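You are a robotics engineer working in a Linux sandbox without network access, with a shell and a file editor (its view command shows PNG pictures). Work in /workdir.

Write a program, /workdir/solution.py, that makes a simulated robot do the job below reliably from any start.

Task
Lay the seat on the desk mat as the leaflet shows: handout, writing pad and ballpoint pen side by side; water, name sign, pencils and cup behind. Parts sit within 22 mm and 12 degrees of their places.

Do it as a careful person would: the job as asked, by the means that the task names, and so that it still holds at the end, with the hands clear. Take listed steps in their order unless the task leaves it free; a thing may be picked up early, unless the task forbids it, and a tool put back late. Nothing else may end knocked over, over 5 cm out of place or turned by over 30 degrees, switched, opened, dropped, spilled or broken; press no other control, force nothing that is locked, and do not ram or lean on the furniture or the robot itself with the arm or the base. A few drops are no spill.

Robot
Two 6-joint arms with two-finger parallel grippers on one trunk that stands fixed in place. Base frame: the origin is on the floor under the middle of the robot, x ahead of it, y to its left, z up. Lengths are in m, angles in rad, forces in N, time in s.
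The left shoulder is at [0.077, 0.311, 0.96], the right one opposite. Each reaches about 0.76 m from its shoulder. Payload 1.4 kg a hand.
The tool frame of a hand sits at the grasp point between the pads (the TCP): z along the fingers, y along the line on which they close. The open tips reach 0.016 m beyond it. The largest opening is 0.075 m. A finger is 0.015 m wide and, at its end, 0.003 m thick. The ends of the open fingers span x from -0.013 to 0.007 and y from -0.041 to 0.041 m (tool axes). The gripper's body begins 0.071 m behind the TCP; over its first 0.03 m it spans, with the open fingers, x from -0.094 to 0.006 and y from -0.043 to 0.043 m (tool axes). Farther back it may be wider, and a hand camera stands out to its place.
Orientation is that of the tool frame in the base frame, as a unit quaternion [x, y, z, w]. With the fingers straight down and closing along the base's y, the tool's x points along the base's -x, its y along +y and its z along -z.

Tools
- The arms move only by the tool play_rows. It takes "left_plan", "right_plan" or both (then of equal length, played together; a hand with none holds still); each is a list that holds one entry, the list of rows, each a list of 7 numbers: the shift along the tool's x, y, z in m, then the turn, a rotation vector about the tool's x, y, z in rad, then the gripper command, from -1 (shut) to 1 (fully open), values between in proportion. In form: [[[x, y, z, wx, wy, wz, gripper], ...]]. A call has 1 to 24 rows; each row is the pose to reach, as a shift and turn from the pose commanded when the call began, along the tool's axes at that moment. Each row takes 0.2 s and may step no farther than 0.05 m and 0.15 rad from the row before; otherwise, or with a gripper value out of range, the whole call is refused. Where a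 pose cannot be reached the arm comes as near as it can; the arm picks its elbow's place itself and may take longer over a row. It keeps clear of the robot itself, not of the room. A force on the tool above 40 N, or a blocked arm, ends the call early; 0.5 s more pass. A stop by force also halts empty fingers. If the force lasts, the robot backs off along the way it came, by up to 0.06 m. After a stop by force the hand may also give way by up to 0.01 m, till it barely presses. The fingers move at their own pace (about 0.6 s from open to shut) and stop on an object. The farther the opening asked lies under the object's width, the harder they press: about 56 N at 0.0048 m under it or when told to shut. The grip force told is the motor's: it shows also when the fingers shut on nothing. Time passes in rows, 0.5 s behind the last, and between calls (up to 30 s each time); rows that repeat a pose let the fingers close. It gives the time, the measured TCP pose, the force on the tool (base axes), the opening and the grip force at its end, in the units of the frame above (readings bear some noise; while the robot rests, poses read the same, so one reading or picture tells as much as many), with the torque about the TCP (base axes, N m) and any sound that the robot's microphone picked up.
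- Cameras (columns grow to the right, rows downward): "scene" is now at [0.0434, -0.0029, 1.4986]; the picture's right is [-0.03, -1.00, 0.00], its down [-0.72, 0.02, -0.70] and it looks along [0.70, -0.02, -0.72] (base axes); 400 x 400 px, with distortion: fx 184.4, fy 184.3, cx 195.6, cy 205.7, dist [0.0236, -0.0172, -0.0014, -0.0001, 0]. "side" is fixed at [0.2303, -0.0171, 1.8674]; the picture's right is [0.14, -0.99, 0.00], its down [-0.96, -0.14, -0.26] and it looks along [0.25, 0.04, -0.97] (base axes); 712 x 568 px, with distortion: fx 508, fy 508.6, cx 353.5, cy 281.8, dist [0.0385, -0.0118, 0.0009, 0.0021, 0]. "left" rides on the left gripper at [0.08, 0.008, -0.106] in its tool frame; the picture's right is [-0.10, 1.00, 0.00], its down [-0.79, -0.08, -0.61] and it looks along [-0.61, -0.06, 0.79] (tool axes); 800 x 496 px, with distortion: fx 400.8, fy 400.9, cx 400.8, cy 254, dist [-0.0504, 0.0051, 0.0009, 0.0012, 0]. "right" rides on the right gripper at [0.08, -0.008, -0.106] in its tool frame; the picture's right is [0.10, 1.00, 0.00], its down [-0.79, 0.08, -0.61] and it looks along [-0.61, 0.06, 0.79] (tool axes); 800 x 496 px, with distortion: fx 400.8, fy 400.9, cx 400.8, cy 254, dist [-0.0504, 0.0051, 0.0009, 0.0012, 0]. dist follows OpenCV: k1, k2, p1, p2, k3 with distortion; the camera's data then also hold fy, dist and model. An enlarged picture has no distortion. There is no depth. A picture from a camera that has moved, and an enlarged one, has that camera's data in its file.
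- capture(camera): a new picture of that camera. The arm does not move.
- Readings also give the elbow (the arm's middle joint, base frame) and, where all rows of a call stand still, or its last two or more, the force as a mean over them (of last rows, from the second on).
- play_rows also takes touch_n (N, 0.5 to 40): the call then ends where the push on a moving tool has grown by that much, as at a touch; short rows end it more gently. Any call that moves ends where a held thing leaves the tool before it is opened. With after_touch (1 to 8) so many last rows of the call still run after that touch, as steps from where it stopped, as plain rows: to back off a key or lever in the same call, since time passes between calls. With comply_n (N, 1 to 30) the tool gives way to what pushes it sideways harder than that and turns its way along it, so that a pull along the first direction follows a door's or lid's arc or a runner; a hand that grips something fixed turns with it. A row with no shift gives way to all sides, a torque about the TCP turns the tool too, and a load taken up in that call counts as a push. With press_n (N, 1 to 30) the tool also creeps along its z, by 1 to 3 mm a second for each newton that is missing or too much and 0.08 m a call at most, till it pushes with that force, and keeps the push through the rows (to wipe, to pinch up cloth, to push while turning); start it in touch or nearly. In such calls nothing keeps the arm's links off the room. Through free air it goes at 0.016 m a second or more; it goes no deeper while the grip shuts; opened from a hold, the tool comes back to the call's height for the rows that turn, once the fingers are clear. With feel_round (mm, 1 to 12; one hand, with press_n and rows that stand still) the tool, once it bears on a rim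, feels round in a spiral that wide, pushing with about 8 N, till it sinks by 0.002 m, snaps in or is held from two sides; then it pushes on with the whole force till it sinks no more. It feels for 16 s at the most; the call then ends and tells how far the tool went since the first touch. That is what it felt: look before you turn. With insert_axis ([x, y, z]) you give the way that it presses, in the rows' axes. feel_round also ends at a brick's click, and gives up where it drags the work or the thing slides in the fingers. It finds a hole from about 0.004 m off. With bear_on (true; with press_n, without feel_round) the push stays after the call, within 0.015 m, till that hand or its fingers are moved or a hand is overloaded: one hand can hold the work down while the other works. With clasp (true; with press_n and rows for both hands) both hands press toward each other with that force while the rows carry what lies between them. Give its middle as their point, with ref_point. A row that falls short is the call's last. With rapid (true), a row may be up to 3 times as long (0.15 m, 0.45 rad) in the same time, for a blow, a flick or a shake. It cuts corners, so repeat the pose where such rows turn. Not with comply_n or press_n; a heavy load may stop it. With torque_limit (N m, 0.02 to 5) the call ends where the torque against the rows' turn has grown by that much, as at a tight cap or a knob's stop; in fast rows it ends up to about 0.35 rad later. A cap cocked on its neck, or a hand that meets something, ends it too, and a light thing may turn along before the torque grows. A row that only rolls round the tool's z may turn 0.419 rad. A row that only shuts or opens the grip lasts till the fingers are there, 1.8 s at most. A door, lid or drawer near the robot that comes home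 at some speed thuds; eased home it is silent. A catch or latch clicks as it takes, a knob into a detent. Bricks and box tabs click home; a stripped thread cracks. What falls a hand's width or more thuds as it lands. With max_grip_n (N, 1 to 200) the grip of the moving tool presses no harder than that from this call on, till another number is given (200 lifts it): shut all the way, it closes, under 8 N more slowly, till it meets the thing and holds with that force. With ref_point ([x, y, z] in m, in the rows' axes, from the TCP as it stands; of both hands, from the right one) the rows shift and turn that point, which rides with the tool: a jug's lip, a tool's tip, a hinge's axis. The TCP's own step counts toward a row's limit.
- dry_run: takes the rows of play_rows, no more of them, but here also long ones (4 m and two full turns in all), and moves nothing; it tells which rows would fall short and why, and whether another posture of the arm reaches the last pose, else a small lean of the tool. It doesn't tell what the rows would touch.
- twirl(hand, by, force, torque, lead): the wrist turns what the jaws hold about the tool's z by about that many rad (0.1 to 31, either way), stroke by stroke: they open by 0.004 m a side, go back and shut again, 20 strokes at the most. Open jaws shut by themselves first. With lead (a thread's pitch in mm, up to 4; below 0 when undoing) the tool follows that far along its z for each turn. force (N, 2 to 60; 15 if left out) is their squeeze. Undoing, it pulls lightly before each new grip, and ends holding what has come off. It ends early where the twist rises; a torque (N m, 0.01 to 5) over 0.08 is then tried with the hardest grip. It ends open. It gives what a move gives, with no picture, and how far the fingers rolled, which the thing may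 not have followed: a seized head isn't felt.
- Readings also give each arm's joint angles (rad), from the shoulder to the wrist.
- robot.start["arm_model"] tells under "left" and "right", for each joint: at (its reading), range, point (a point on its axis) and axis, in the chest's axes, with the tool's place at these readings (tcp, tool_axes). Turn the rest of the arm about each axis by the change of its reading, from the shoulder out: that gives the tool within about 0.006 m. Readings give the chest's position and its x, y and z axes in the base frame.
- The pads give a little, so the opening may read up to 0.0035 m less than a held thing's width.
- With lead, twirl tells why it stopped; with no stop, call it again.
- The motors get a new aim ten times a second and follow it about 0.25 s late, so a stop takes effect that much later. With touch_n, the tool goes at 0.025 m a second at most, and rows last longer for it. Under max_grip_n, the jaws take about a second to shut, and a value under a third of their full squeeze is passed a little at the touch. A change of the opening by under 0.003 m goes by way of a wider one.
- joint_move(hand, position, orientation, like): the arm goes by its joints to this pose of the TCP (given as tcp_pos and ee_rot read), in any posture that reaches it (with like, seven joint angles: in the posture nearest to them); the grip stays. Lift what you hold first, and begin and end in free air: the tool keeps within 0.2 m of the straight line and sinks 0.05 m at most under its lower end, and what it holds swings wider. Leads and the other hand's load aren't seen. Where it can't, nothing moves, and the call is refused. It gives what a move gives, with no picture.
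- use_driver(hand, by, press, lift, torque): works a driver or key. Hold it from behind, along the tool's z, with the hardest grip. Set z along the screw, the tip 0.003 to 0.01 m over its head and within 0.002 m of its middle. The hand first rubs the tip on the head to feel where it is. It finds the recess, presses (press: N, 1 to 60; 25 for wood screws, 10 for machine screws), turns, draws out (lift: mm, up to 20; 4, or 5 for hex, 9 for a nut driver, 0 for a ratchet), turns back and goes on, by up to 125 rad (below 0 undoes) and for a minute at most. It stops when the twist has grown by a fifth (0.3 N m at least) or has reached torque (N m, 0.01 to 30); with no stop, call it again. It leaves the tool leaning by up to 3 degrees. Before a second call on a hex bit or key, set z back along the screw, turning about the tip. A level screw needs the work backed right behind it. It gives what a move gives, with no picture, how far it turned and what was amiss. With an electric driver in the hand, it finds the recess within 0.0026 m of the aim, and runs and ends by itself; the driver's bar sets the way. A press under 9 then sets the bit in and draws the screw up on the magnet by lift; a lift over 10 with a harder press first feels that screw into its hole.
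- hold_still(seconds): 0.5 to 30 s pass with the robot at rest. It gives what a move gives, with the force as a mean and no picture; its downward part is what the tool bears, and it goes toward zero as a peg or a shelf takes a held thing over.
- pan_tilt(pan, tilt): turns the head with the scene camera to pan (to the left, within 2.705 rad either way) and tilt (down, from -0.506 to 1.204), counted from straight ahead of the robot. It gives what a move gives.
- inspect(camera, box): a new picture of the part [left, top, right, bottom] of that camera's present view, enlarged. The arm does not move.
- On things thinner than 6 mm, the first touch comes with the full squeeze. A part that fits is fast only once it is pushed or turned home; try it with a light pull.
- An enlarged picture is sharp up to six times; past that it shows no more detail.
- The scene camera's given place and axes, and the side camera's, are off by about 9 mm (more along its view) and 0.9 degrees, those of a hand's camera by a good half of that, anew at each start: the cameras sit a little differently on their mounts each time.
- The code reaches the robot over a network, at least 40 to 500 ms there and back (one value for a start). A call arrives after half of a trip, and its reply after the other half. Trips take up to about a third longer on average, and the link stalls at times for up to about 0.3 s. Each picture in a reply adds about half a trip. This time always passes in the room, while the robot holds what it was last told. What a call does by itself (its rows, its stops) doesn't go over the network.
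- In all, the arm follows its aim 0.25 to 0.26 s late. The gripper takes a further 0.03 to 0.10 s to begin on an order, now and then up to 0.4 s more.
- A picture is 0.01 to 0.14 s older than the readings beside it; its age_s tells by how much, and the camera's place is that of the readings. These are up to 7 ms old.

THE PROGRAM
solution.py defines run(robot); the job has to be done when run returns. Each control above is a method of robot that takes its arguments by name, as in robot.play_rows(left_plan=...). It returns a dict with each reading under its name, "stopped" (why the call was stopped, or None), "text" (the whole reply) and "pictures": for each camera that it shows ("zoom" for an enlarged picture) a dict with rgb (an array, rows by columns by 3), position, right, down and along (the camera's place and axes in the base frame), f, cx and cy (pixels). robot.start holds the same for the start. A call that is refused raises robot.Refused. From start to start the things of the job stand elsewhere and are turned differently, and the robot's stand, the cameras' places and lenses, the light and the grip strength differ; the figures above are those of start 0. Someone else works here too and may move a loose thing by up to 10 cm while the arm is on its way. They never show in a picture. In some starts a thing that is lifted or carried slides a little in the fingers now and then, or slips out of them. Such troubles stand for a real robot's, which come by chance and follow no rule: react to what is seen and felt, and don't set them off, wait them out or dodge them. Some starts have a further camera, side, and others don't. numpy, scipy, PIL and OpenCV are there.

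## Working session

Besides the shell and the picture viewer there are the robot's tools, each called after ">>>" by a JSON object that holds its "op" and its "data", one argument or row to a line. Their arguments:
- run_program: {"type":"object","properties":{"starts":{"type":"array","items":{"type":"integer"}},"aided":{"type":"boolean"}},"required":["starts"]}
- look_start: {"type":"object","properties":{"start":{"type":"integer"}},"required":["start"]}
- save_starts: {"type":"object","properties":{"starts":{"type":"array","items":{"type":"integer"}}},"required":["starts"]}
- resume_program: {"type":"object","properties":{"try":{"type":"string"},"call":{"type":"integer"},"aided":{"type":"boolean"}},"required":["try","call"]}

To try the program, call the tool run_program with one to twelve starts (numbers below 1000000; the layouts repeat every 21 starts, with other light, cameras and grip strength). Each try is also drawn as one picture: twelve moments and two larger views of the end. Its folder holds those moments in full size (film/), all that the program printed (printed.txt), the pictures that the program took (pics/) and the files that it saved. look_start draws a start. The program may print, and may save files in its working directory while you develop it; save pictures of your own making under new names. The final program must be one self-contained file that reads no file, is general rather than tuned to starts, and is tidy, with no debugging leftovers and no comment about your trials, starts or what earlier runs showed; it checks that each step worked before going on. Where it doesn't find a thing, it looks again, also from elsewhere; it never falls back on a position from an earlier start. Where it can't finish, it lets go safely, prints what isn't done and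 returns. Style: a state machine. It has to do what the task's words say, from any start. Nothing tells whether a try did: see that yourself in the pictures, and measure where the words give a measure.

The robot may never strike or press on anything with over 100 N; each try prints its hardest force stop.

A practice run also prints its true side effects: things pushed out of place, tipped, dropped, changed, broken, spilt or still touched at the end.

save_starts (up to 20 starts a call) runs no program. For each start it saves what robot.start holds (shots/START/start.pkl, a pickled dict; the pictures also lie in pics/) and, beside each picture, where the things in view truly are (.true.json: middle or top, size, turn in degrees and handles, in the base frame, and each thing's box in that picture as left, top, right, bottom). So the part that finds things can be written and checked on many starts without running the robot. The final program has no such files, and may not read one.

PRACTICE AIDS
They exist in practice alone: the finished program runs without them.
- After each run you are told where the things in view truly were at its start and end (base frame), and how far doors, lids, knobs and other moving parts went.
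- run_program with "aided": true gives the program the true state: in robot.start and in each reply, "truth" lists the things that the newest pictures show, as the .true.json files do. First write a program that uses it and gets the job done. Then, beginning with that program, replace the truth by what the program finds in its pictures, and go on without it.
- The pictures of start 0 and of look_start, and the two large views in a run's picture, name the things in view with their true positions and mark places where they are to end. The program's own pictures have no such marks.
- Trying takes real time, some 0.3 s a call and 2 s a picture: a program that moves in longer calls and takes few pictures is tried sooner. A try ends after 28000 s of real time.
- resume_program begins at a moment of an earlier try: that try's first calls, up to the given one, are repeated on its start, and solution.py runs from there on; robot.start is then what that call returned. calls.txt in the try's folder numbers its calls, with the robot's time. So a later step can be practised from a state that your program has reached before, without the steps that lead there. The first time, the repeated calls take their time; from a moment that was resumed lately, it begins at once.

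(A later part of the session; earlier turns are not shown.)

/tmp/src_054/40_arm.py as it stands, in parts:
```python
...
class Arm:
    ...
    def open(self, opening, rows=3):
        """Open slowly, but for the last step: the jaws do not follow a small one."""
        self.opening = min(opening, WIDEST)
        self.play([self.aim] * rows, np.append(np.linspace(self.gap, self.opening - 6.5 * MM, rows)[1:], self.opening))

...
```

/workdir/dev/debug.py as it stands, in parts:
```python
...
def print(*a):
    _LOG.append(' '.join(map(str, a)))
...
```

```bash
cd /workdir && awk '$2>340 && $2<900' runs/054_start322/calls.txt | grep -v play_rows | tr '\n' ';' | cut -c1-4000; echo; ls runs/054_start322/pics | grep png | sed -n 1,500p | tr '\n' ' ' | cut -c1-1500; ls runs/054_start322/film
```

```text
224 352.5 s hold_still;225 352.8 s capture;232 365.9 s hold_still;233 367.1 s hold_still;234 368.3 s hold_still;235 369.6 s hold_still;236 370.9 s hold_still;237 372.2 s hold_still;239 375.2 s joint_move;240 376.2 s joint_move;243 383.6 s inspect;244 383.9 s inspect;245 384.2 s inspect;246 384.5 s inspect;247 384.9 s inspect;248 385.3 s inspect;249 385.6 s inspect;250 386.0 s inspect;251 386.4 s inspect;252 386.7 s inspect;253 387.0 s inspect;254 387.3 s inspect;256 400.3 s hold_still;257 400.5 s capture;265 420.9 s hold_still;266 421.1 s capture;272 433.4 s joint_move;273 433.7 s inspect;274 434.1 s inspect;275 434.4 s inspect;276 434.7 s inspect;277 435.0 s inspect;278 435.4 s inspect;279 435.7 s inspect;280 436.1 s inspect;281 436.4 s inspect;282 436.8 s inspect;283 437.1 s inspect;284 437.5 s inspect;286 444.9 s hold_still;287 445.1 s capture;294 460.5 s inspect;296 467.6 s hold_still;297 467.8 s capture;308 491.7 s joint_move;309 492.9 s hold_still;310 493.2 s capture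;311 493.6 s inspect;314 498.5 s hold_still;315 498.8 s capture;316 499.1 s inspect;319 504.5 s hold_still;320 504.7 s capture;321 505.1 s inspect;324 510.7 s hold_still;325 510.9 s capture;326 511.2 s inspect;329 516.4 s hold_still;330 516.6 s capture;331 517.0 s inspect;334 522.5 s hold_still;335 523.8 s hold_still;336 525.0 s hold_still;337 526.2 s hold_still;338 527.4 s hold_still;339 528.7 s hold_still;341 531.8 s joint_move;342 532.7 s joint_move;343 533.0 s inspect;344 533.3 s inspect;345 533.6 s inspect;346 534.0 s inspect;347 534.3 s inspect;348 534.6 s inspect;349 535.0 s inspect;350 535.4 s inspect;351 535.7 s inspect;352 536.0 s inspect;353 536.4 s inspect;354 536.8 s inspect;357 548.9 s hold_still;358 549.1 s capture;359 549.5 s inspect;362 554.6 s hold_still;363 554.9 s capture;364 555.2 s inspect;367 560.3 s hold_still;368 560.5 s capture;369 560.8 s inspect;372 566.2 s hold_still;373 566.5 s capture;374 566.8 s inspect;377 572.0 s hold_still;378 572.2 s capture;379 572.6 s inspect;382 577.7 s hold_still;383 579.0 s hold_still;384 580.2 s hold_still;385 581.5 s hold_still;386 582.7 s hold_still;387 583.9 s hold_still;389 587.0 s joint_move;390 588.0 s joint_move;391 588.2 s inspect;392 588.5 s inspect;393 588.9 s inspect;394 589.3 s inspect;395 589.6 s inspect;396 590.0 s inspect;397 590.3 s inspect;398 590.7 s inspect;399 591.0 s inspect;400 591.3 s inspect;401 591.7 s inspect;402 592.0 s inspect;405 602.4 s hold_still;406 602.6 s capture;407 603.0 s inspect;410 608.1 s hold_still;411 608.4 s capture;412 608.7 s inspect;415 613.8 s hold_still;416 614.1 s capture;417 614.5 s inspect;420 619.6 s hold_still;421 619.8 s capture;422 620.2 s inspect;425 625.3 s hold_still;426 625.5 s capture;427 625.9 s inspect;430 630.9 s hold_still;431 632.1 s hold_still;432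 633.4 s hold_still;433 634.6 s hold_still;434 635.9 s hold_still;435 637.1 s hold_still;437 640.2 s joint_move;438 641.2 s joint_move;439 641.4 s inspect;440 641.8 s inspect;441 642.1 s inspect;442 642.5 s inspect;443 642.8 s inspect;444 643.1 s inspect;445 643.5 s inspect;446 643.8 s inspect;447 644.1 s inspect;448 644.5 s inspect;449 644.8 s inspect;450 645.1 s inspect;453 659.4 s hold_still;454 659.7 s capture;455 660.0 s inspect;458 665.0 s hold_still;459 665.2 s capture;460 665.6 s inspect;463 670.9 s hold_still;464 671.1 s capture;465 671.6 s inspect;468 676.8 s hold_still;469 677.0 s capture;470 677.4 s inspect;473 682.7 s hold_still;474 683.0 s capture;475 683.4 s inspect;478 688.5 s hold_still;479 689.8 s hold_still;480 691.0 s hold_still;481 692.3 s hold_still;482 693.5 s hold_still;483 694.7 s hold_still;485 697.8 s joint_move;486 698.8 s joint_move;487 699.0 s inspect;488 699.3 s inspect;489 699.6 s inspect;490 700.0 s inspect;491 700.3 s inspect;492 700.6 s inspect;493 701.0 s inspect;494 701.3 s inspect;495 701.7 s inspect;496 702.0 s inspect;497 702.4 s inspect;498 702.7 s inspect;500 713.5 s inspect;501 715.0 s hold_still;502 716.2 s hold_still;503 717.4 s hold_still;504 718.7 

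000_left.png 000_right.png 000_scene.png 000_side.png 008_scene.png 009_zoom.png 010_zoom.png 011_zoom.png 012_zoom.png 013_zoom.png 014_zoom.png 015_zoom.png 016_zoom.png 017_zoom.png 018_zoom.png 019_zoom.png 021_zoom.png 022_zoom.png 023_zoom.png 024_zoom.png 025_zoom.png 028_left.png 032_left.png 036_left.png 041_left.png 044_left.png 048_left.png 052_left.png 056_left.png 059_left.png 063_left.png 068_right.png 073_right.png 077_right.png 081_right.png 084_right.png 088_right.png 093_right.png 096_right.png 1003_zoom.png 1004_zoom.png 1005_zoom.png 1006_zoom.png 1007_zoom.png 1008_zoom.png 1009_zoom.png 100_right.png 1010_zoom.png 1011_zoom.png 1012_zoom.png 1013_zoom.png 1014_zoom.png 1019_right.png 1028_right.png 1034_zoom.png 1035_zoom.png 1036_zoom.png 1037_zoom.png 1038_zoom.png 1039_zoom.png 1040_zoom.png 1041_zoom.png 1042_zoom.png 1043_zoom.png 1044_zoom.png 1045_zoom.png 1048_left.png 104_right.png 1068_left.png 1069_zoom.png 1073_zoom.png 1076_zoom.png 1085_zoom.png 1086_zoom.png 1087_zoom.png 1088_zoom.png 1089_zoom.png 108_zoom.png 1090_zoom.png 1091_zoom.png 1092_zoom.png 1093_zoom.png 1094_zoom.png 1095_zoom.png 1096_zoom.png 109_zoom.png 110_zoom.png 111_zoom.png 112_zoom.png 113_zoom.png 114_zoom.png 115_zoom.png 116_zoom.png 117_zoom.png 118_zoom.png 119_zoom.png 125_right.png 145_zoom.png 146_zoom.png 147_zoom.png 148_zoom.png 149_zoom.png 150_zoom.png 151_zoom.png 152_zoom.png 153_zoom.png 154_zoom.png 155_zoom.png 156_zoom.png 160_right.png 168_zoom.p
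00_0s.png
01_45s.png
02_103s.png
03_151s.png
04_221s.png
05_348s.png
06_484s.png
07_760s.png
08_904s.png
09_1058s.png
10_1308s.png
11_1507s.png
```

```bash
cd /workdir && cat src/70_planner.py
```

```text
# ---------------------------------------------------------------- planning

TABLE = box((-215, 700), (-1200, 440), (-60, 0))
# The arms keep out of the room behind the mat, where the leaflet leans, off the rest of the table, and beyond its end.
KEEP_OUT = [Solid(np.array([(x, y, z) for y in (-130, 340) for x, z in ((208, 0), (290, 300), (600, 0), (600, 300))]) * MM),
            box((330, 700), (-1200, -130), (0, 130)), box((60, 700), (-1200, -660), (0, 30)),
            box((20, 600), (490, 900), (-300, 230))]
ROBOT_BODY = [box((-200, 145), (-400, 400), (700, 895)), box((-60, 78), (-58, 58), (895, 1600))]
FINGER_COUNT = 2 * len(FINGER_BALLS)
LAY_ANGLE, SHED_ANGLE = 25 * DEG, 42 * DEG
MOVE_COST, BLOCKER_COST = 4.0, 7.0
IN_THE_WAY = 2 * MM
SQUARELY, WELL, ROUGHLY = (12 * MM, 6 * DEG), (19 * MM, 9.5 * DEG), (42 * MM, 29 * DEG)


class Kind(Enum):
    HERE = auto()
    PLACE = auto()
    ASIDE = auto()
    AIR = auto()


@dataclass(eq=False)
class Stop:
    """A pose at which a thing may be taken or let go."""
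    kind: Kind
    pose: np.ndarray
    cost: float = 0.0
    berth: Berth = None
    giver: Arm = None       # the arm that brings the thing, where the other one takes it over

    @property
    def lift(self):
        return 0.02 + (self.berth.depth if self.berth else 0.01)


@dataclass(eq=False)
class Move:
    """One arm takes a thing from start to end; hold is the tool's pose in the thing's frame."""
    thing: Thing
    arm: Arm
    grips: Grips
    hold: np.ndarray
    start: Stop
    end: Stop
    blockers: list
    keep_clear: tuple = ()

    @property
    def release(self):
        return min(self.grips.width[1] + 7 * MM, WIDEST)

    @property
    def load(self):
        """The thing as balls of no size, in the tool frame."""
        return np.insert(carry(inv(self.hold), self.thing.shape.cloud), 3, 0, axis=1)

    def is_gripped(self):
        return self.grips.width[0] < self.arm.gap < self.grips.width[1] and self.arm.is_holding

    def over_mouth(self, height):
        """The tool's pose when the thing's lower end is this high over the mouth of the berth that it is to go into."""
        return self.end.pose @ pose((self.end.berth.depth + height) * UP) @ self.hold

    def room_needed(self):
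        return (self.thing.solids(self.end.pose) + self.thing.solids(self.thing.final_pose)
                + hand_room(self.start.pose @ self.hold, self.end.pose @ self.hold))


@dataclass(eq=False)
class Push:
    """One arm shifts a thing with its fingertips; start and end are poses of the tool."""
    thing: Thing
    arm: Arm
    opening: float
    start: np.ndarray
    end: np.ndarray
    blockers: list

    def room_needed(self):
        return self.thing.way_home() + hand_room(self.start, self.end)


@contextmanager
def supposing(thing, T):
    """Plan as if the thing were at this pose."""
    actual, thing.pose = thing.pose, T
    yield
    thing.pose = actual


def hand_room(*tools):
    return [solid.at(hovering(tool, distance)) for tool in tools for distance in (0, 0.05) for solid in hand_solids(WIDEST)]


def leaning(T, pivot, angle):
    """The pose turned about its own x, through a pivot in its own frame."""
    return T @ pose(pivot) @ turn("x", angle) @ pose(-np.asarray(pivot))


def hovering(tools, distance=0.05):
    return pose(distance * unit(0.6 * UP - tools[..., :3, 2])) @ tools


def tipped_up(sheet_pose, angle):
    """A flat sheet's pose once its right edge is lifted."""
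    return leaning(sheet_pose, (0, HANDOUT.corners[:, 1].max(), 0), -angle)


def shedding(sheet_pose, tools):
    """The poses in which the open hand lowers a tipped-up sheet's edge on one finger and draws that finger out."""
    flat = tipped_up(sheet_pose, -LAY_ANGLE)
    steep = turn("x", LAY_ANGLE - SHED_ANGLE) @ inv(flat) @ tools
    tip = carry(steep, FINGER_BALLS[:2, :3] * [1, -1, 1] - [0, WIDEST / 2, 0])
    shift = np.stack([np.zeros(tip.shape[:-2]), HANDOUT.corners[:, 1].min() - tip[..., 1].max(-1),
                      6 * MM - tip[..., 2].min(-1)], -1)
    return [flat @ pose(shift + [0, under, 0]) @ steep for under in (10 * MM, -14 * MM)]


def reach_cost(q):
    room = joint_room(q)
    return np.where(room > 0.03, 20 * np.maximum(0.33 - room, 0) ** 2 + 0.1 * norm(q[..., 4:] - REST[4:]), np.inf)


def closeness_cost(gap, wanted=0.014):
    return np.where(gap > 0.5 * MM, 2.5 * np.maximum(1 - gap / wanted, 0) ** 2, np.inf)


def gaps_to(things, arm, tools, opening):
    """For each pose of the tool, how near the arm comes to each of the things."""
    centres, radii = arm.balls(arm.solve_roughly(tools), hand_balls(opening))
    return np.array([clearance(centres, radii, thing.solids()) for thing in things]).reshape(-1, len(tools)).T


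def blocking_cost(gaps):
    return np.where(gaps < IN_THE_WAY, BLOCKER_COST, closeness_cost(gaps)).sum(1)


class Planner:
    """Chooses grips, stops and routes that the arms can reach without touching anything."""

    def __init__(self, world, arms, stand):
        self.world, self.arms, self.stand = world, arms, stand
        self.room = [TABLE, *MAT.solids, *KEEP_OUT, *(solid.at(stand) for solid in ROBOT_BODY)]
        self.random = np.random.default_rng(0)

    def obstacles(self, arm, *without):
        return self.room + self.world.solids(*without) + [s for a in self.arms if a is not arm for s in a.solids()]

    def pose_costs(self, arm, tools, opening, solids):
        """What it costs to have the tool at each pose; fingers may come as near to the floor as they like."""
        q = arm.solve_roughly(tools)
        cost = reach_cost(q)
        live = np.isfinite(cost)
        centres, radii = arm.balls(q[live], hand_balls(opening))
        is_finger = np.zeros(len(radii))
        is_finger[-FINGER_COUNT - len(PALM_BALLS):-len(PALM_BALLS)] = 1
        floors = [solid for solid in solids if solid.high[2] < FLOOR_TOP]
        if live.any():
            gap = np.minimum(clearance(centres, radii, [solid for solid in solids if solid not in floors]),
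                             clearance(centres, radii - 0.02 * is_finger, floors))
            cost[live] += closeness_cost(np.where(clearance(centres, radii, floors) > -0.8 * MM, gap, 0))
        return cost

    # ---- where a thing may go

    def berth_stops(self, kind, thing, berths):
        """The plate may lean in its slot, which lets the hand reach farther."""
        leans = (0, -3, 3, -6, 6) if thing.shape is PLATE else (0,)
        return [Stop(kind, leaning(berth.pose, berth.depth * UP, lean * DEG), (lean / 3) ** 2, berth)
                for berth in self.world.vacant(berths, thing) for lean in leans]

    def places(self, thing, loose):
        if thing.seats:
            return self.berth_stops(Kind.PLACE, thing, thing.seats)
        if thing.shape is FOOT:
            return self.foot_places(thing, loose)
        yaws = [0] if thing.is_round else [0, -7, 7, -14, 14] if thing.is_sheet else [0, -4, 4]
        offsets = grid([0, -5, -9, -13], [0, -5, 5], yaws)
        poses = [pose(thing.place[:3, 3]) @ at(x, y, 0, yaw) @ pose(rotation=thing.place[:3, :3]) for x, y, yaw in offsets]
        return [Stop(Kind.PLACE, tipped_up(T, LAY_ANGLE) if thing.is_sheet else T, norm(offset / [7, 7, 3]) ** 2)
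                for T, offset in zip(poses, offsets)]

    def foot_places(self, foot, loose):
        """Where the plate can be put in. That may ask for a foot set short and turned, to be pushed square afterwards.

        A foot that is let down on its near edge can be set farther than a level one.
        """
        plate = next(part for part in self.world.parts if part.seats and part.seats[0].host is foot)
        offsets = [(x, yaw) for x in (0, -4, -8, -12, -16, -24, -32) for yaw in range(-16, 17, 2) if abs(yaw) <= 3 - x / 2]
        offsets += itertools.product((-6, -16), (-24, -19, -14, 14, 19, 24))
        stops = [Stop(Kind.PLACE, at(x, 0, 0) @ foot.place @ turn("z", yaw * DEG),
                      (x / 9) ** 2 + (yaw / 5) ** 2 if x > -20 and abs(yaw) < 11 else 15 + abs(yaw) / 8 + abs(x + 18) / 8)
                 for x, yaw in offsets]
        margin = 7 if foot.set_down else 4
        if plate.berth in plate.stock:
            seat = leaning(plate.seats[0].local, plate.seats[0].depth * UP, -4 * DEG)
            way = [Stop(Kind.HERE, plate.pose, berth=plate.berth), *self.meeting_points(plate),
                   *(Stop(Kind.PLACE, at(margin, 0, 0) @ stop.pose @ seat, berth=plate.seats[0]) for stop in stops)]
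            search = WaySearch(self, plate, way, list(itertools.product(self.arms, plate.grips)), loose)
            with supposing(foot, foot.place):
                for index in range(len(way)):
                    search.check(index)
            arrival = np.min([layer[0] for layer in search.layers()], 0)[-len(stops):]
            stops = [replace(stop, cost=stop.cost + min(cost, 60)) for stop, cost in zip(stops, arrival)]
        return [replace(stop, pose=leaning(stop.pose, (0, FOOT.corners[:, 1].max(), 0), -lean * DEG), cost=stop.cost + lean / 12)
                for stop in stops for lean in (0, 7, 13, 18)]

    def meeting_points(self, thing):
        """Where the plate, which cannot be set down on its way, may pass from one hand to the other."""
        points = grid([0.36, 0.43], [-0.04, 0.04], [0], [70, 90, 110]) if thing.shape is PLATE else []
        poses = [pose(carry(self.stand, point[:3]) * [1, 1, 0] + 0.15 * UP) @ turn("z", point[3] * DEG) for point in points]
        return [Stop(Kind.AIR, T, 2.0 * (T[0, 3] < TABLE.low[0] + 0.08), giver=arm) for T in poses for arm in self.arms]

    def free_spots(self, thing, earlier, keep_clear):
        """Level spots on which the thing is out of the way, if it can be also of the parts to be laid before it."""
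        if thing.is_sheet or thing.shape is PLATE:
            return []
        board = self.world.supports[0]
        points = [grid(np.arange(-0.135, 0.14, 0.027), np.arange(-0.18, 0.19, 0.03), [0]), self.world.bare_spots]
        if board.pose is not None:
            points.append(carry(board.pose, grid(np.arange(-0.12, 0.13, 0.02), [-0.03, -0.015, 0, 0.02], [0])))
        poses = []
        for attitude in thing.attitudes[:1 if thing.pose[2, 2] > 0.5 else None]:
            yaws = np.zeros(1) if attitude is UPRIGHT and thing.is_round else ANY_TURN[:len(thing.yaws)]
            poses.append((pose(np.vstack(points))[:, None] @ turn("z", yaws) @ thing.standing(attitude)).reshape(-1, 4, 4))
        poses = np.vstack(poses)
        poses = poses[self.random.permutation(len(poses))[:4000]]
        cloud = carry(poses, thing.shape.cloud)
        heights = self.world.heights(cloud + 7 * MM * unit(cloud - cloud.mean(1, keepdims=True)))
        gap = clearance(cloud, 0, [solid for solid in self.world.solids(thing) if solid.high[2] > FLOOR_TOP], 0.06)
        cost = closeness_cost(gap - 0.014, 0.046) + 0.3 * self.random.random(len(poses))
        cost += 12 * cloud[..., 2].max(1) * (heights[:, 0] > 0) + (heights[:, 0] > 6 * MM) + 20 * (thing.shape is PENCIL)
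        cost += 2 * (norm(poses[:, :3, 3] - thing.middle) + norm(poses[:, :3, 3] - thing.final_pose[:3, 3]))
        for part in earlier:
            cost += 5 * np.clip(1.3 - clearance(cloud, 0, part.solids(part.final_pose), 0.04) / 0.03, 0, 1)
        usable = (np.ptp(heights, axis=1) < MM) & (clearance(cloud, 0, keep_clear) > 0.02) & np.isfinite(cost)
        usable &= (norm((poses[:, :2, 3] - thing.final_pose[:2, 3])) > 0.045) & (cloud[..., 0].min(1) > TABLE.low[0] + 0.045)
        order = np.argsort(np.where(usable, cost, np.inf))[:usable.sum()]
        order = np.r_[order[:150], order[150::len(order) // 400 + 1]]
        return [Stop(Kind.ASIDE, raised(poses[k], heights[k, 0]), cost[k]) for k in order]

    # ---- what to do next

    def plan(self, thing, loose, earlier=(), keep_clear=(), hands=None, in_hand=False):
        """The first move on the best way to the thing's place, or None. With keep_clear, that move sets it aside."""
        stops = [Stop(Kind.HERE, thing.pose, berth=thing.berth)]
        stops += [] if keep_clear and thing.seats else self.places(thing, loose)
        hands = hands or list(itertools.product(self.arms, thing.grips))
        if not keep_clear:
            cost, move = WaySearch(self, thing, stops, hands, loose, in_hand).best()
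            if move and cost - BLOCKER_COST * len(move.blockers) - min(stop.cost for stop in stops[1:]) < 2.4 * MOVE_COST:
                return move
        stops += self.meeting_points(thing) + self.free_spots(thing, earlier, keep_clear)
        if thing.seats and thing.berth not in thing.stock:
            stops += self.berth_stops(Kind.ASIDE, thing, thing.stock)
        move = WaySearch(self, thing, stops, hands, loose, in_hand, bool(keep_clear)).best()[1]
        return move and replace(move, keep_clear=keep_clear)

    def ease(self, thing, loose):
        """The cost of the best grip on the thing where it is, once the loose things are out of the way."""
        search = WaySearch(self, thing, [Stop(Kind.HERE, thing.pose)], list(itertools.product(self.arms, thing.grips)), loose)
        search.check(0)
        return np.min(search.table[0] - BLOCKER_COST * search.checked[0][1].sum(1))

    def shut_in(self, move, loose):
        """The loose things that a hand can take now, but hardly once the move is made."""
        thing = move.thing
        if isinstance(move, Push) or move.end.kind is Kind.ASIDE or thing.is_sheet:
            return []
        others = [other for other in loose if other is not thing]
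        near = [other for other in others if norm(other.middle - thing.final_pose[:3, 3]) < 0.25]
        before = [self.ease(other, others) for other in near]
        with supposing(thing, thing.final_pose):
            after = [self.ease(other, others) for other in near]
        return [other for other, now, then in zip(near, before, after) if then > max(now + 1.5, 2.5)]

    def under_sheets(self, sheet, to_do, loose):
        """The loose things that stand where sheets are still to go, or by a fallen one's way and not beneath it."""
        sheets = [part for part in to_do if part.is_sheet]
        places = [solid for part in sheets for solid in part.solids(part.place)]
        under = [other for other in loose if other.gap_to(places) < 4 * MM]
        if sheet.berth:
            return under
        beside = [other for other in loose
                  if (other in under or other.gap_to(sheet.way_home()) < 15 * MM) and np.isfinite(self.ease(other, loose))]
        return beside + [later for later in sheets[sheets.index(sheet) + 1:]
                         if later.pose is not None and not later.berth and later.gap_to(sheet.way_home()) < IN_THE_WAY]

    def next_step(self, to_do):
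        """The next Move or Push toward laying the first of the parts. It may be one that gets another out of the way."""
        thing, keep_clear, parts = to_do[0], [], self.world.parts
        loose = [part for part in to_do if part.pose is not None and not part.berth and not part.is_sheet]
< truncated lines 294-330 >
... arm in self.arms:
            before, after = self.obstacles(arm, *loose), self.obstacles(arm, thing, *self.world.riders(thing), *loose)
            cost = [self.pose_costs(arm, tools, opening, solids) for tools, solids in zip(stations, (before, before, after, after))]
            gaps = np.min([gaps_to(loose, arm, tools, opening) for tools in stations], 0)
            table.append(costs + np.max(cost, 0) + blocking_cost(gaps))
            blocked.append(gaps < IN_THE_WAY)
        side, k = np.unravel_index(np.argmin(table), np.shape(table))
        if np.isinf(table[side][k]):
            return None
        return Push(thing, self.arms[side], opening, starts[k], ends[k], list(itertools.compress(loose, blocked[side][k])))

    def squaring_push(self, foot, loose):
        """Both open fingertips push the foot, with the plate in it, forward and square."""
        slack = 0.045 * abs(np.tan(yaw_of(foot.pose) - yaw_of(foot.place)))
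        face = foot.pose[:3, 3] * [1, 1, 0] - [FOOT.corners[:, 1].max(), 0, 0]
        way, aside, _ = (foot.place - foot.pose)[:3, 3]
        way = np.clip(1.5 * slack, way, way + 7 * MM)
        if way + slack < 5 * MM:
            return None
        aside = np.clip(aside, -0.35 * abs(way), 0.35 * abs(way))
        choices = []
        for low, tilt, short in itertools.product((3, 5.5, 8), range(38, 57, 2), (0, 3, 6)):
            tool = pose(face) @ grip(-10, MAT_TOP + low, 0, tilt)
            choices.append((pose((-slack - 5 * MM, 0, 0)) @ tool, pose((way - short * MM, aside, 0)) @ tool, low / 4 + short / 3))
        return self.best_push(foot, loose, WIDEST, choices)

    def turning_push(self, thing, loose):
        """Shut fingers sweep round the near end of a long thing that lies too far and too crosswise for any grip."""
        if thing.shape not in (FOOT, BLOCK, PEN, PENCIL) or thing.berth:
            return None
        size = np.ptp(thing.shape.corners, axis=0)
        corners = carry(thing.pose, thing.shape.corners)
        choices = []
        for half_turn, skew in itertools.product(HALF_TURNS, np.r_[-60:-15:5, 20:65:5] * DEG):
            side, frame = np.sign(skew), turn("z", yaw_of(thing.pose, size.argmax()) + half_turn + skew)
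            corner = corners[np.argmax(side * corners @ frame[:3, 1])] * [1, 1, 0]
            chord = carry(frame @ turn("z", -skew / 2), (0, -side * (0.012 + 0.6 * size.max() * abs(skew)), 0))
            floor = self.world.heights(corner + np.outer([-0.3, 0, 0.5, 1], chord)).max()
            for lean, tilt in itertools.product((0, 8, 16), range(20, 61, 4)):
                start = (pose(corner + floor * UP) @ frame @ at(0, 10 * side, 0)
                         @ leaning(np.eye(4), size.min() * UP, side * lean * DEG) @ grip(2, 1.5 + size.min() / MM / 6, 0, tilt))
                choices.append((start, pose(chord) @ start, 4 * abs(abs(skew) - 35 * DEG) + lean / 16))
        return self.best_push(thing, loose, 0.0, choices)

    def sliding_push(self, sheet, loose):
        """Shut fingers on its edge slide a sheet that lies flat, and so cannot be taken, toward its place."""
        count, step, half = 1500, 5 * MM, sheet.shape.corners.max(0) * [1, 1, 0]
        sides = turn("z", self.random.integers(4, size=count) * np.pi / 2)
        inward, along = sides[:, :3, 0], sides[:, :3, 1]
        contacts = half * (along * self.random.uniform(-0.8, 0.8, (count, 1)) - inward)
        ways = unit((sheet.pose @ sides @ turn("z", self.random.uniform(-0.6, 0.6, count)))[:, :3, 0] * [1, 1, 0])
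        T, holds, poses, misses = np.tile(sheet.pose, (count, 1, 1)), True, [], []
        for _ in range(24):
            levers, normals = (np.einsum("nij,nj->ni", T[:, :3, :3], vectors) for vectors in (contacts, inward))
            spins = np.cross(levers, ways) / (0.29 * half @ half + norm(levers)[:, None] ** 2)
            drifts = ways - np.cross(spins, levers)
            holds &= np.sum(unit(drifts) * normals, 1) > np.cos(0.4)
            T = pose(step * drifts) @ T @ turn("z", step * spins[:, 2])
            poses.append(T)
            misses.append(np.where(holds, norm(carry(T, sheet.shape.corners) - carry(sheet.place, sheet.shape.corners)).mean(1), np.inf))
        others = [solid for solid in self.world.solids(sheet) + KEEP_OUT if clearance(carry(sheet.pose, sheet.shape.edge), 0, [solid]) > 0]
        choices = []
        for k in np.argsort(np.min(misses, 0))[np.r_[:30, 30:400:10]]:
            steps, contact = np.argmin(np.array(misses)[:, k]), carry(sheet.pose, contacts[k])
            path = contact * [1, 1, 0] + np.outer(np.linspace(-12 * MM, (steps + 0.5) * step, 8), ways[k])
            floors = self.world.heights(path, sheet)
            lowest = max(floors.max(), self.world.heights(sheet.middle[None], sheet)[0]) / MM + 3 * (floors.max() > floors[0])
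            lows = np.unique(np.maximum(lowest, contact[2] / MM - np.array([50, 12, 6, 1])))
            if path[0, 0] > TABLE.low[0] + 0.02 and clearance(carry(poses[steps][k], sheet.shape.edge), 0, others) > 0:
                for low, heading, tilt in itertools.product(lows, range(-90, 91, 30), (0, 20, 40)):
                    tool = grip(0, low, heading, tilt)
                    choices.append((pose(path[0]) @ tool, pose(path[-1]) @ tool,
                                    misses[steps][k] / 0.008 + np.ptp(floors) / 0.002 + tilt / 40 + (low - lowest) / 10))
        return self.best_push(sheet, loose, 0.0, choices)

    # ---- where to look from

    def viewpoints(self, arm, target, distances, lowest, off_centre):
        """Joint angles in free air from which the hand's camera looks at the target, and the camera's places."""
        count = 4000
        tools = (pose(target) @ turn("z", self.random.uniform(-2.2, 2.2, count))
                 @ turn("y", np.pi - self.random.uniform(0.1, 1.15, count))
                 @ pose(-np.outer(self.random.uniform(*distances, count), UP)) @ turn("z", self.random.uniform(-0.8, 0.8, count))
                 @ turn("y", np.arccos(arm.mount[2, 2]) - off_centre) @ pose(-arm.mount[:3, 3]))
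        q = arm.solve_roughly(tools)
        q = q[(joint_room(q) > 0.12) & (q[:, 1] > -0.6)]
        centres, radii = arm.balls(q, hand_balls(WIDEST))
        q = q[(clearance(centres, radii, self.obstacles(arm), 0.05) > 0.04) & ((centres[..., 2] - radii).min(1) > lowest)]
        return q, carry(arm.tool_at(q), arm.mount[:3, 3])

    def watching_posts(self, arm, thing, berth):
        """Two postures, at right angles if that can be, from which the arm sees the thing go into the berth."""
        mouth = carry(berth.pose, berth.depth * UP)
        q, eyes = self.viewpoints(arm, mouth, (0.2, 0.45), 0.03, 19 * DEG)
        points = mouth + grid([-0.008, 0.008], [-0.008, 0, 0.008], [0.002, 0.04])
        solids = [solid.at(np.eye(4), 3 * MM) for solid in self.obstacles(arm, thing, berth.host)]
        hidden = np.mean([np.any([solid.hides(eyes, point) for solid in solids], 0) for point in points], 0)
        sight = eyes - mouth
        bearing = np.arctan2(sight[:, 1], -sight[:, 0])
        cost = 5 * hidden + norm(sight) + 2 * np.abs(unit(sight)[:, 2] - 0.6)
        if not len(q):
            return []
        pairs = cost + cost[:, None] - 3 * np.sqrt(np.abs(np.sin(bearing - bearing[:, None])))
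        return list(q[np.unique(np.unravel_index(pairs.argmin(), pairs.shape))])


class WaySearch:
    """The cheapest chain of up to three moves from the first stop to a place.

    Each stop is at first judged by reach alone; it is checked for collisions once a best chain passes through it.
    """

    def __init__(self, planner, thing, stops, hands, loose, in_hand=False, aside=False):
        self.planner, self.thing, self.stops, self.hands, self.in_hand, self.aside = planner, thing, stops, hands, in_hand, aside
        self.loose = [other for other in loose if other is not thing]
        self.spins = turn("z", np.array(thing.spins))[:, None]
        self.columns = [(arm, grips, k) for arm, grips in hands for k in range(len(grips.costs))]
        self.is_place = np.array([stop.kind is Kind.PLACE for stop in stops])
        gives = np.array([[stop.giver is arm for arm, _, _ in self.columns] for stop in stops])
        in_air = np.array([[stop.kind is Kind.AIR] for stop in stops])
        self.cannot_take, self.cannot_bring = np.where([gives, in_air & ~gives], np.inf, 0)
        self.checked = {}
        poses = np.array([stop.pose for stop in stops])
        self.table = np.hstack([self.reach(arm, grips, poses) for arm, grips in hands])
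        if in_hand:
            self.table[0], self.checked[0] = 0, (np.zeros(1, int), np.zeros((1, len(self.loose)), bool))

    def slant_cost(self, poses, holds):
        """All but sheets are best taken with the jaws level."""
        slant = np.abs(np.tensordot(poses[..., 2, :3], holds[..., :3, 1], (-1, -1))) * (not self.thing.is_sheet)
        return np.where(slant < 0.56, 8 * np.maximum(slant - 0.2, 0), np.inf)

    def reach(self, arm, grips, poses):
        holds = self.spins @ grips.tools
        cost = self.slant_cost(poses, holds)
        stop, spin, k = np.nonzero(np.isfinite(cost))
        cost[stop, spin, k] += reach_cost(arm.solve_roughly(poses[stop] @ holds[spin, k]))
        return cost.min(1)

    def stations(self, stop, grips, tools):
        """The poses and openings through which the hand goes at a stop."""
        lifted = raised(tools, stop.lift), grips.width[1]
        if stop.kind is Kind.PLACE and self.thing.is_sheet:
            return [lifted] + [(T, WIDEST) for T in (tools, *shedding(stop.pose, tools))]
        opening = min(grips.width[1] + 7 * MM, WIDEST) if stop.kind is Kind.PLACE else grips.opening
        return [lifted] + [(hovering(tools, distance), opening) for distance in (0, 0.02, 0.05)]

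    def judge(self, stop, arm, grips):
        """The cost of each spin and grip at the stop, and the loose things that would have to go first."""
        planner, holds = self.planner, self.spins @ grips.tools
        tools = stop.pose @ holds
        slants = self.slant_cost(stop.pose, holds)
        live = np.isfinite(slants + reach_cost(arm.solve_roughly(tools)))
        live &= clearance(carry(holds, PALM_BALLS[:, :3]), PALM_BALLS[:, 3], self.thing.shape.solids) > 0
        costs, blocked = np.full(live.shape, np.inf), np.zeros((*live.shape, len(self.loose)), bool)
        if not live.any():
            return costs, blocked
        fixed = planner.obstacles(arm, self.thing, *self.loose)
        cost, gaps = 0, np.full((live.sum(), len(self.loose)), 0.03)
        for station, opening in self.stations(stop, grips, tools[live]):
            cost = np.maximum(cost, planner.pose_costs(arm, station, opening, fixed))
            gaps = np.minimum(gaps, gaps_to(self.loose, arm, station, opening))
            if stop.kind is Kind.AIR:
                centres, radii = arm.balls(arm.solve_roughly(station), hand_balls(opening))
                own_side = (arm.side * carry(inv(stop.pose), centres)[..., 0] - radii).min(1)
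                cost = np.where(own_side > 2 * MM, cost, np.inf)
        if stop.kind is Kind.PLACE:
            flat = tipped_up(stop.pose, -LAY_ANGLE) if self.thing.is_sheet else stop.pose
            outline = carry(flat, np.vstack([self.thing.shape.edge, self.thing.shape.spot]))
            for other in planner.world.parts:
                if other in self.loose:
                    gap = gaps[:, self.loose.index(other)]
                    np.minimum(gap, clearance(outline, 4 * MM, other.solids()), out=gap)
                elif other is not self.thing and not stop.berth:
                    cost = cost + closeness_cost(clearance(outline, MM, other.solids()), 0.008)
        if stop.berth and stop.kind is not Kind.HERE:
            eyes = carry(raised(tools[live], stop.berth.depth), arm.mount[:3, 3])
            for solid in planner.world.solids(self.thing, stop.berth.host):
                cost = cost + 2 * solid.at(np.eye(4), 6 * MM).hides(eyes, carry(stop.pose, (stop.berth.depth + 0.01) * UP))
        blocked[live], costs[live] = gaps < IN_THE_WAY, cost + slants[live] + blocking_cost(gaps)
        return costs, blocked

    def check(self, index):
        costs, blocked = (np.concatenate(parts, 1) for parts in zip(*(self.judge(self.stops[index], *hand) for hand in self.hands)))
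        spins, columns = costs.argmin(0), np.arange(costs.shape[1])
        self.table[index], self.checked[index] = costs[spins, columns], (spins, blocked[spins, columns])

    def layers(self):
        """For one, two and three moves: the cost of getting to each stop, the last grip, and where it was taken."""
        grip_costs = np.concatenate([grips.costs for _, grips in self.hands]) + MOVE_COST
        stop_costs = np.array([stop.cost for stop in self.stops])
        so_far, layers = np.where(np.arange(len(self.stops)) == 0, 0, np.inf), []
        for moves in range(1 if self.in_hand else 2 if self.thing.shape is PLATE else 3):
            taking = so_far[:, None] + self.table + self.cannot_take
            leaving = taking.min(0) + grip_costs + self.table + self.cannot_bring
            arrival = np.where(self.is_place & self.aside & (moves == 0), np.inf, leaving.min(1) + stop_costs)
            arrival[0] = np.inf
            layers.append((arrival, leaving.argmin(1), taking.argmin(0)))
            so_far = np.where(self.is_place, np.inf, arrival)
        return layers

    def best(self):
        """The cost of the best chain and its first move."""
        ends = {Kind.PLACE: 0, Kind.ASIDE: 100 if self.aside or self.in_hand else np.inf, Kind.AIR: 120 if self.in_hand else np.inf}
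        unfinished = np.array([ends.get(stop.kind, np.inf) for stop in self.stops])
        while True:
            layers = self.layers()
            totals = np.array([layer[0] + unfinished for layer in layers])
            if not np.isfinite(totals.min()):
                return np.inf, None
            last, index = np.unravel_index(totals.argmin(), totals.shape)
            way = [index]
            for _, columns, starts in layers[last::-1]:
                column = columns[way[0]]
                way.insert(0, starts[column])
            unchecked = [index for index in way if index not in self.checked]
            if not unchecked:
                return totals.min(), self.first_move(way[1], column)
            for index in unchecked:
                self.check(index)

    def first_move(self, index, column):
        arm, grips, k = self.columns[column]
        (taken, in_way), (left, on_spot) = ((self.spins[self.checked[i][0][column], 0], self.checked[i][1][column])
                                            for i in (0, index))
        end = replace(self.stops[index], pose=self.stops[index].pose @ left @ inv(taken))
        return Move(self.thing, arm, grips, taken @ grips.tools[k], self.stops[0], end,
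                    list(itertools.compress(self.loose, in_way | on_spot)))
```

```bash
cd /workdir && ls runs/054_start322/pics | grep png | awk -F_ '$1>=285 && $1<=345' | tr '\n' ' '; python - <<'E'
from PIL import Image
import glob,os
fs=[f for f in sorted(glob.glob('runs/054_start322/pics/*.png')) if 299<=int(os.path.basename(f).split('_')[0])<=345 and len(os.path.basename(f).split('_')[0])==3]
print(fs)
E
```

```text
285_zoom.png 286_zoom.png 288_zoom.png 289_zoom.png 292_left.png 302_left.png 310_zoom.png 311_zoom.png 312_zoom.png 313_zoom.png 314_zoom.png 315_zoom.png 316_zoom.png 317_zoom.png 318_zoom.png 319_zoom.png 320_zoom.png 321_zoom.png 324_right.png 332_zoom.png 335_left.png ['runs/054_start322/pics/302_left.png', 'runs/054_start322/pics/310_zoom.png', 'runs/054_start322/pics/311_zoom.png', 'runs/054_start322/pics/312_zoom.png', 'runs/054_start322/pics/313_zoom.png', 'runs/054_start322/pics/314_zoom.png', 'runs/054_start322/pics/315_zoom.png', 'runs/054_start322/pics/316_zoom.png', 'runs/054_start322/pics/317_zoom.png', 'runs/054_start322/pics/318_zoom.png', 'runs/054_start322/pics/319_zoom.png', 'runs/054_start322/pics/320_zoom.png', 'runs/054_start322/pics/321_zoom.png', 'runs/054_start322/pics/324_right.png', 'runs/054_start322/pics/332_zoom.png', 'runs/054_start322/pics/335_left.png']
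```

```bash
cd /workdir && ls runs/054_start322/pics | grep png | awk -F_ '$1>=330 && $1<=420 && length($1)==3' | tr '\n' ' '; python - <<'E'
from PIL import Image
import glob,os
d='runs/054_start322/pics/'
fs=[f for f in sorted(glob.glob(d+'*.png')) if len(os.path.basename(f).split('_')[0])==3 and 324<=int(os.path.basename(f).split('_')[0])<=372][:9]
print(fs)
W=Image.new('RGB',(1800,1200))
for i,f in enumerate(fs):
    im=Image.open(f); im.thumbnail((600,400)); W.paste(im,((i%3)*600,(i//3)*400))
W.save('/tmp/m.png')
E
```

```text
332_zoom.png 335_left.png 349_left.png 350_zoom.png 354_left.png 355_zoom.png 359_left.png 360_zoom.png 365_left.png 366_zoom.png 370_left.png 371_zoom.png 383_zoom.png 384_zoom.png 385_zoom.png 386_zoom.png 387_zoom.png 388_zoom.png 389_zoom.png 390_zoom.png 391_zoom.png 392_zoom.png 393_zoom.png 394_zoom.png 399_left.png 400_zoom.png 404_left.png 405_zoom.png 409_left.png 410_zoom.png 414_left.png 415_zoom.png 419_left.png 420_zoom.png ['runs/054_start322/pics/324_right.png', 'runs/054_start322/pics/332_zoom.png', 'runs/054_start322/pics/335_left.png', 'runs/054_start322/pics/349_left.png', 'runs/054_start322/pics/350_zoom.png', 'runs/054_start322/pics/354_left.png', 'runs/054_start322/pics/355_zoom.png', 'runs/054_start322/pics/359_left.png', 'runs/054_start322/pics/360_zoom.png']
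```

View /tmp/m.png

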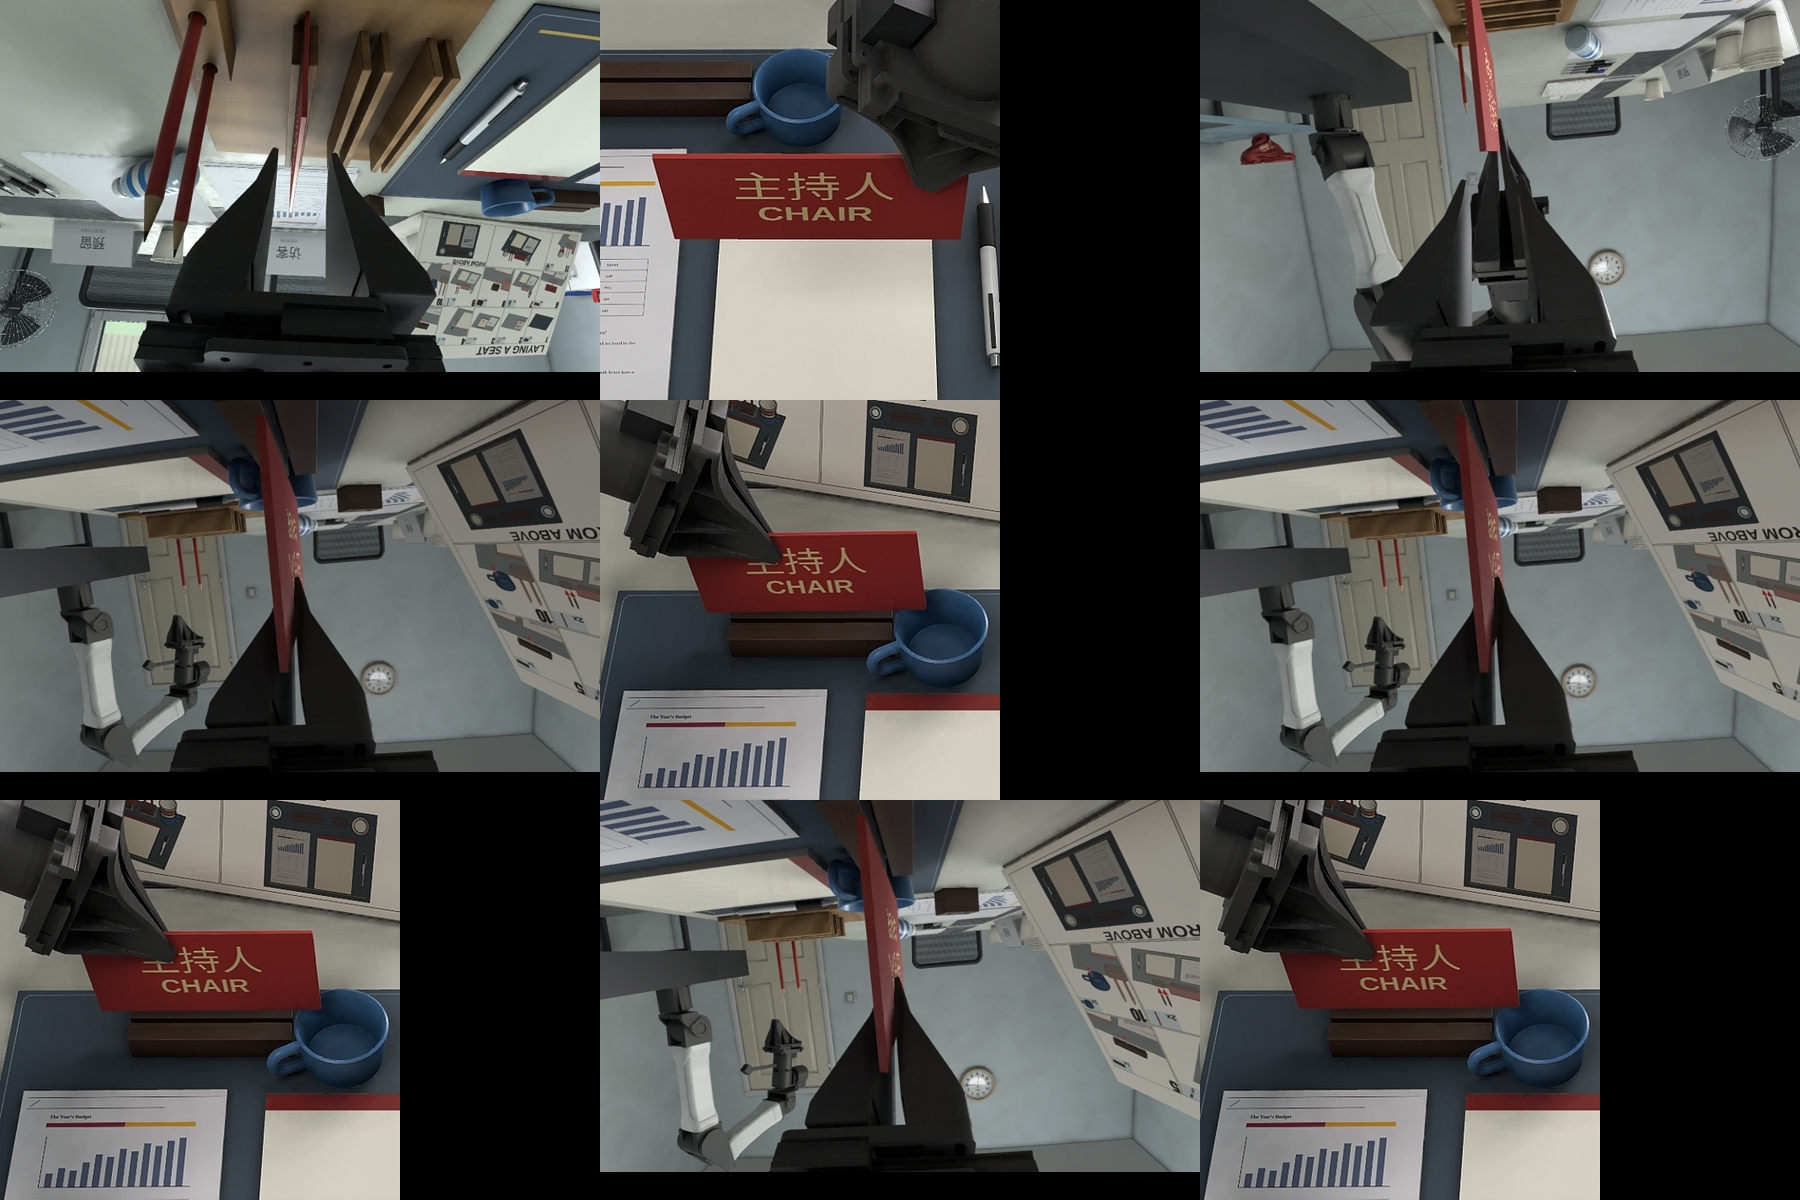

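```bash
cd /workdir && sed -n 288,335p src/70_planner.py; ls dev; cat dev/ed.py; cat dev/build.sh
```

```text
                         if later.pose is not None and not later.berth and later.gap_to(sheet.way_home()) < IN_THE_WAY]

    def next_step(self, to_do):
        """The next Move or Push toward laying the first of the parts. It may be one that gets another out of the way."""
        thing, keep_clear, parts = to_do[0], [], self.world.parts
        loose = [part for part in to_do if part.pose is not None and not part.berth and not part.is_sheet]
        while True:
            step, room = None, thing.way_home()
            loose = [part for part in loose if part is not thing]
            blockers = self.under_sheets(thing, to_do, loose) if thing.is_sheet else self.world.riders(thing)
            if thing.shape is FOOT and blockers and thing.is_within(*ROUGHLY):
                step = self.squaring_push(thing, loose)
                if not step and thing.is_within(*WELL):
                    return None
            elif not blockers:
                earlier = [part for part in parts[:parts.index(thing)] if part in to_do]
                step = self.plan(thing, loose, earlier, keep_clear) or self.way_round(thing, loose)
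                if not step:
                    return None
            if step:
                blockers, room = step.blockers or self.shut_in(step, loose), step.room_needed()
            if not blockers or (step and step.thing is not thing):
                return step
            thing, keep_clear = blockers[0], keep_clear + room

    def way_round(self, thing, loose):
        """What may help a thing for which there is no move: pushing it, or setting the plate's foot anew."""
        if thing.is_sheet and not thing.berth:
            return self.sliding_push(thing, loose)
        if np.isinf(self.ease(thing, loose)):
            return self.turning_push(thing, loose)
        if thing.shape is PLATE and thing.berth in thing.stock:
            return self.next_step([thing.seats[0].host, thing, *loose])
        return None

    def best_push(self, thing, loose, opening, choices):
        """The cheapest of the pushes (start, end, cost) that an arm can make, or None."""
        if not choices:
            return None
        starts, ends, costs = map(np.array, zip(*choices))
        stations = [raised(starts, 0.04), starts, (starts + ends) / 2, ends]
        table, blocked = [], []
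        for arm in self.arms:
            before, after = self.obstacles(arm, *loose), self.obstacles(arm, thing, *self.world.riders(thing), *loose)
            cost = [self.pose_costs(arm, tools, opening, solids) for tools, solids in zip(stations, (before, before, after, after))]
            gaps = np.min([gaps_to(loose, arm, tools, opening) for tools in stations], 0)
            table.append(costs + np.max(cost, 0) + blocking_cost(gaps))
            blocked.append(gaps < IN_THE_WAY)
build.sh
c1.py
c2.py
cal.pkl
cat.py
cfg.py
ch.py
cup_cycles.py
cupx.py
dbg.py
debug.py
e1.py
e2.py
ed.py
f1.py
f2.py
g1.py
g10.py
g2.py
g3.py
g4.py
g5.py
g6.py
g7.py
g8.py
g9.py
h1.py
h3.py
h4.py
k0.py
lg.sh
lib.py
m1.py
n1.py
p1.py
p2.py
p3.py
p4.py
pall.sh
pr.pkl
pstat.py
q1.py
q2.py
q3.py
q4.py
r1.py
r2.py
r3.py
r9.py
raw.py
rp.py
rpa.sh
s1.py
s2.py
s3.py
s4.py
sb.sh
sg1010.pkl
sg112.pkl
sg4.pkl
slip.py
t1.py
t2.py
t3.py
t4.py
t5.py
t6.py
t7.py
t8.py
tl.py
v1.py
v10.py
v11.py
v12.py
v2.py
v3.py
v4.py
v5.py
v6.py
v7.py
v8.py
v9.py
w1.py
x1.py
x2.py
x3.py
x_fallen.py
import glob
def sub(f,a,b):
    f=glob.glob(f'/workdir/src/{f}*')[0] if '/' not in f else '/workdir/'+f
    s=open(f).read(); assert s.count(a)==1,(f,a,s.count(a)); open(f,'w').write(s.replace(a,b))
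def cut(f,a,b,new):
    """replace from the start of a up to (not including) b"""
    f=glob.glob(f'/workdir/src/{f}*')[0] if '/' not in f else '/workdir/'+f
    s=open(f).read(); assert s.count(a)==1,(f,a,s.count(a)); i=s.index(a); j=s.index(b,i+1) if b else len(s); open(f,'w').write(s[:i]+new+s[j:])
#!/bin/sh
# usage: dev/build.sh [final]
cd /workdir
python - "$@" <<'P'
import glob,sys
parts=[open(f).read().strip('\n') for f in sorted(glob.glob('src/*.py'))]
if 'final' not in sys.argv: parts+=[open(f).read() for f in ['dev/debug.py']+sys.argv[1:]]
open('solution.py','w').write('\n\n\n'.join(parts)+'\n'); compile(open('solution.py').read(),'solution.py','exec')
P
```

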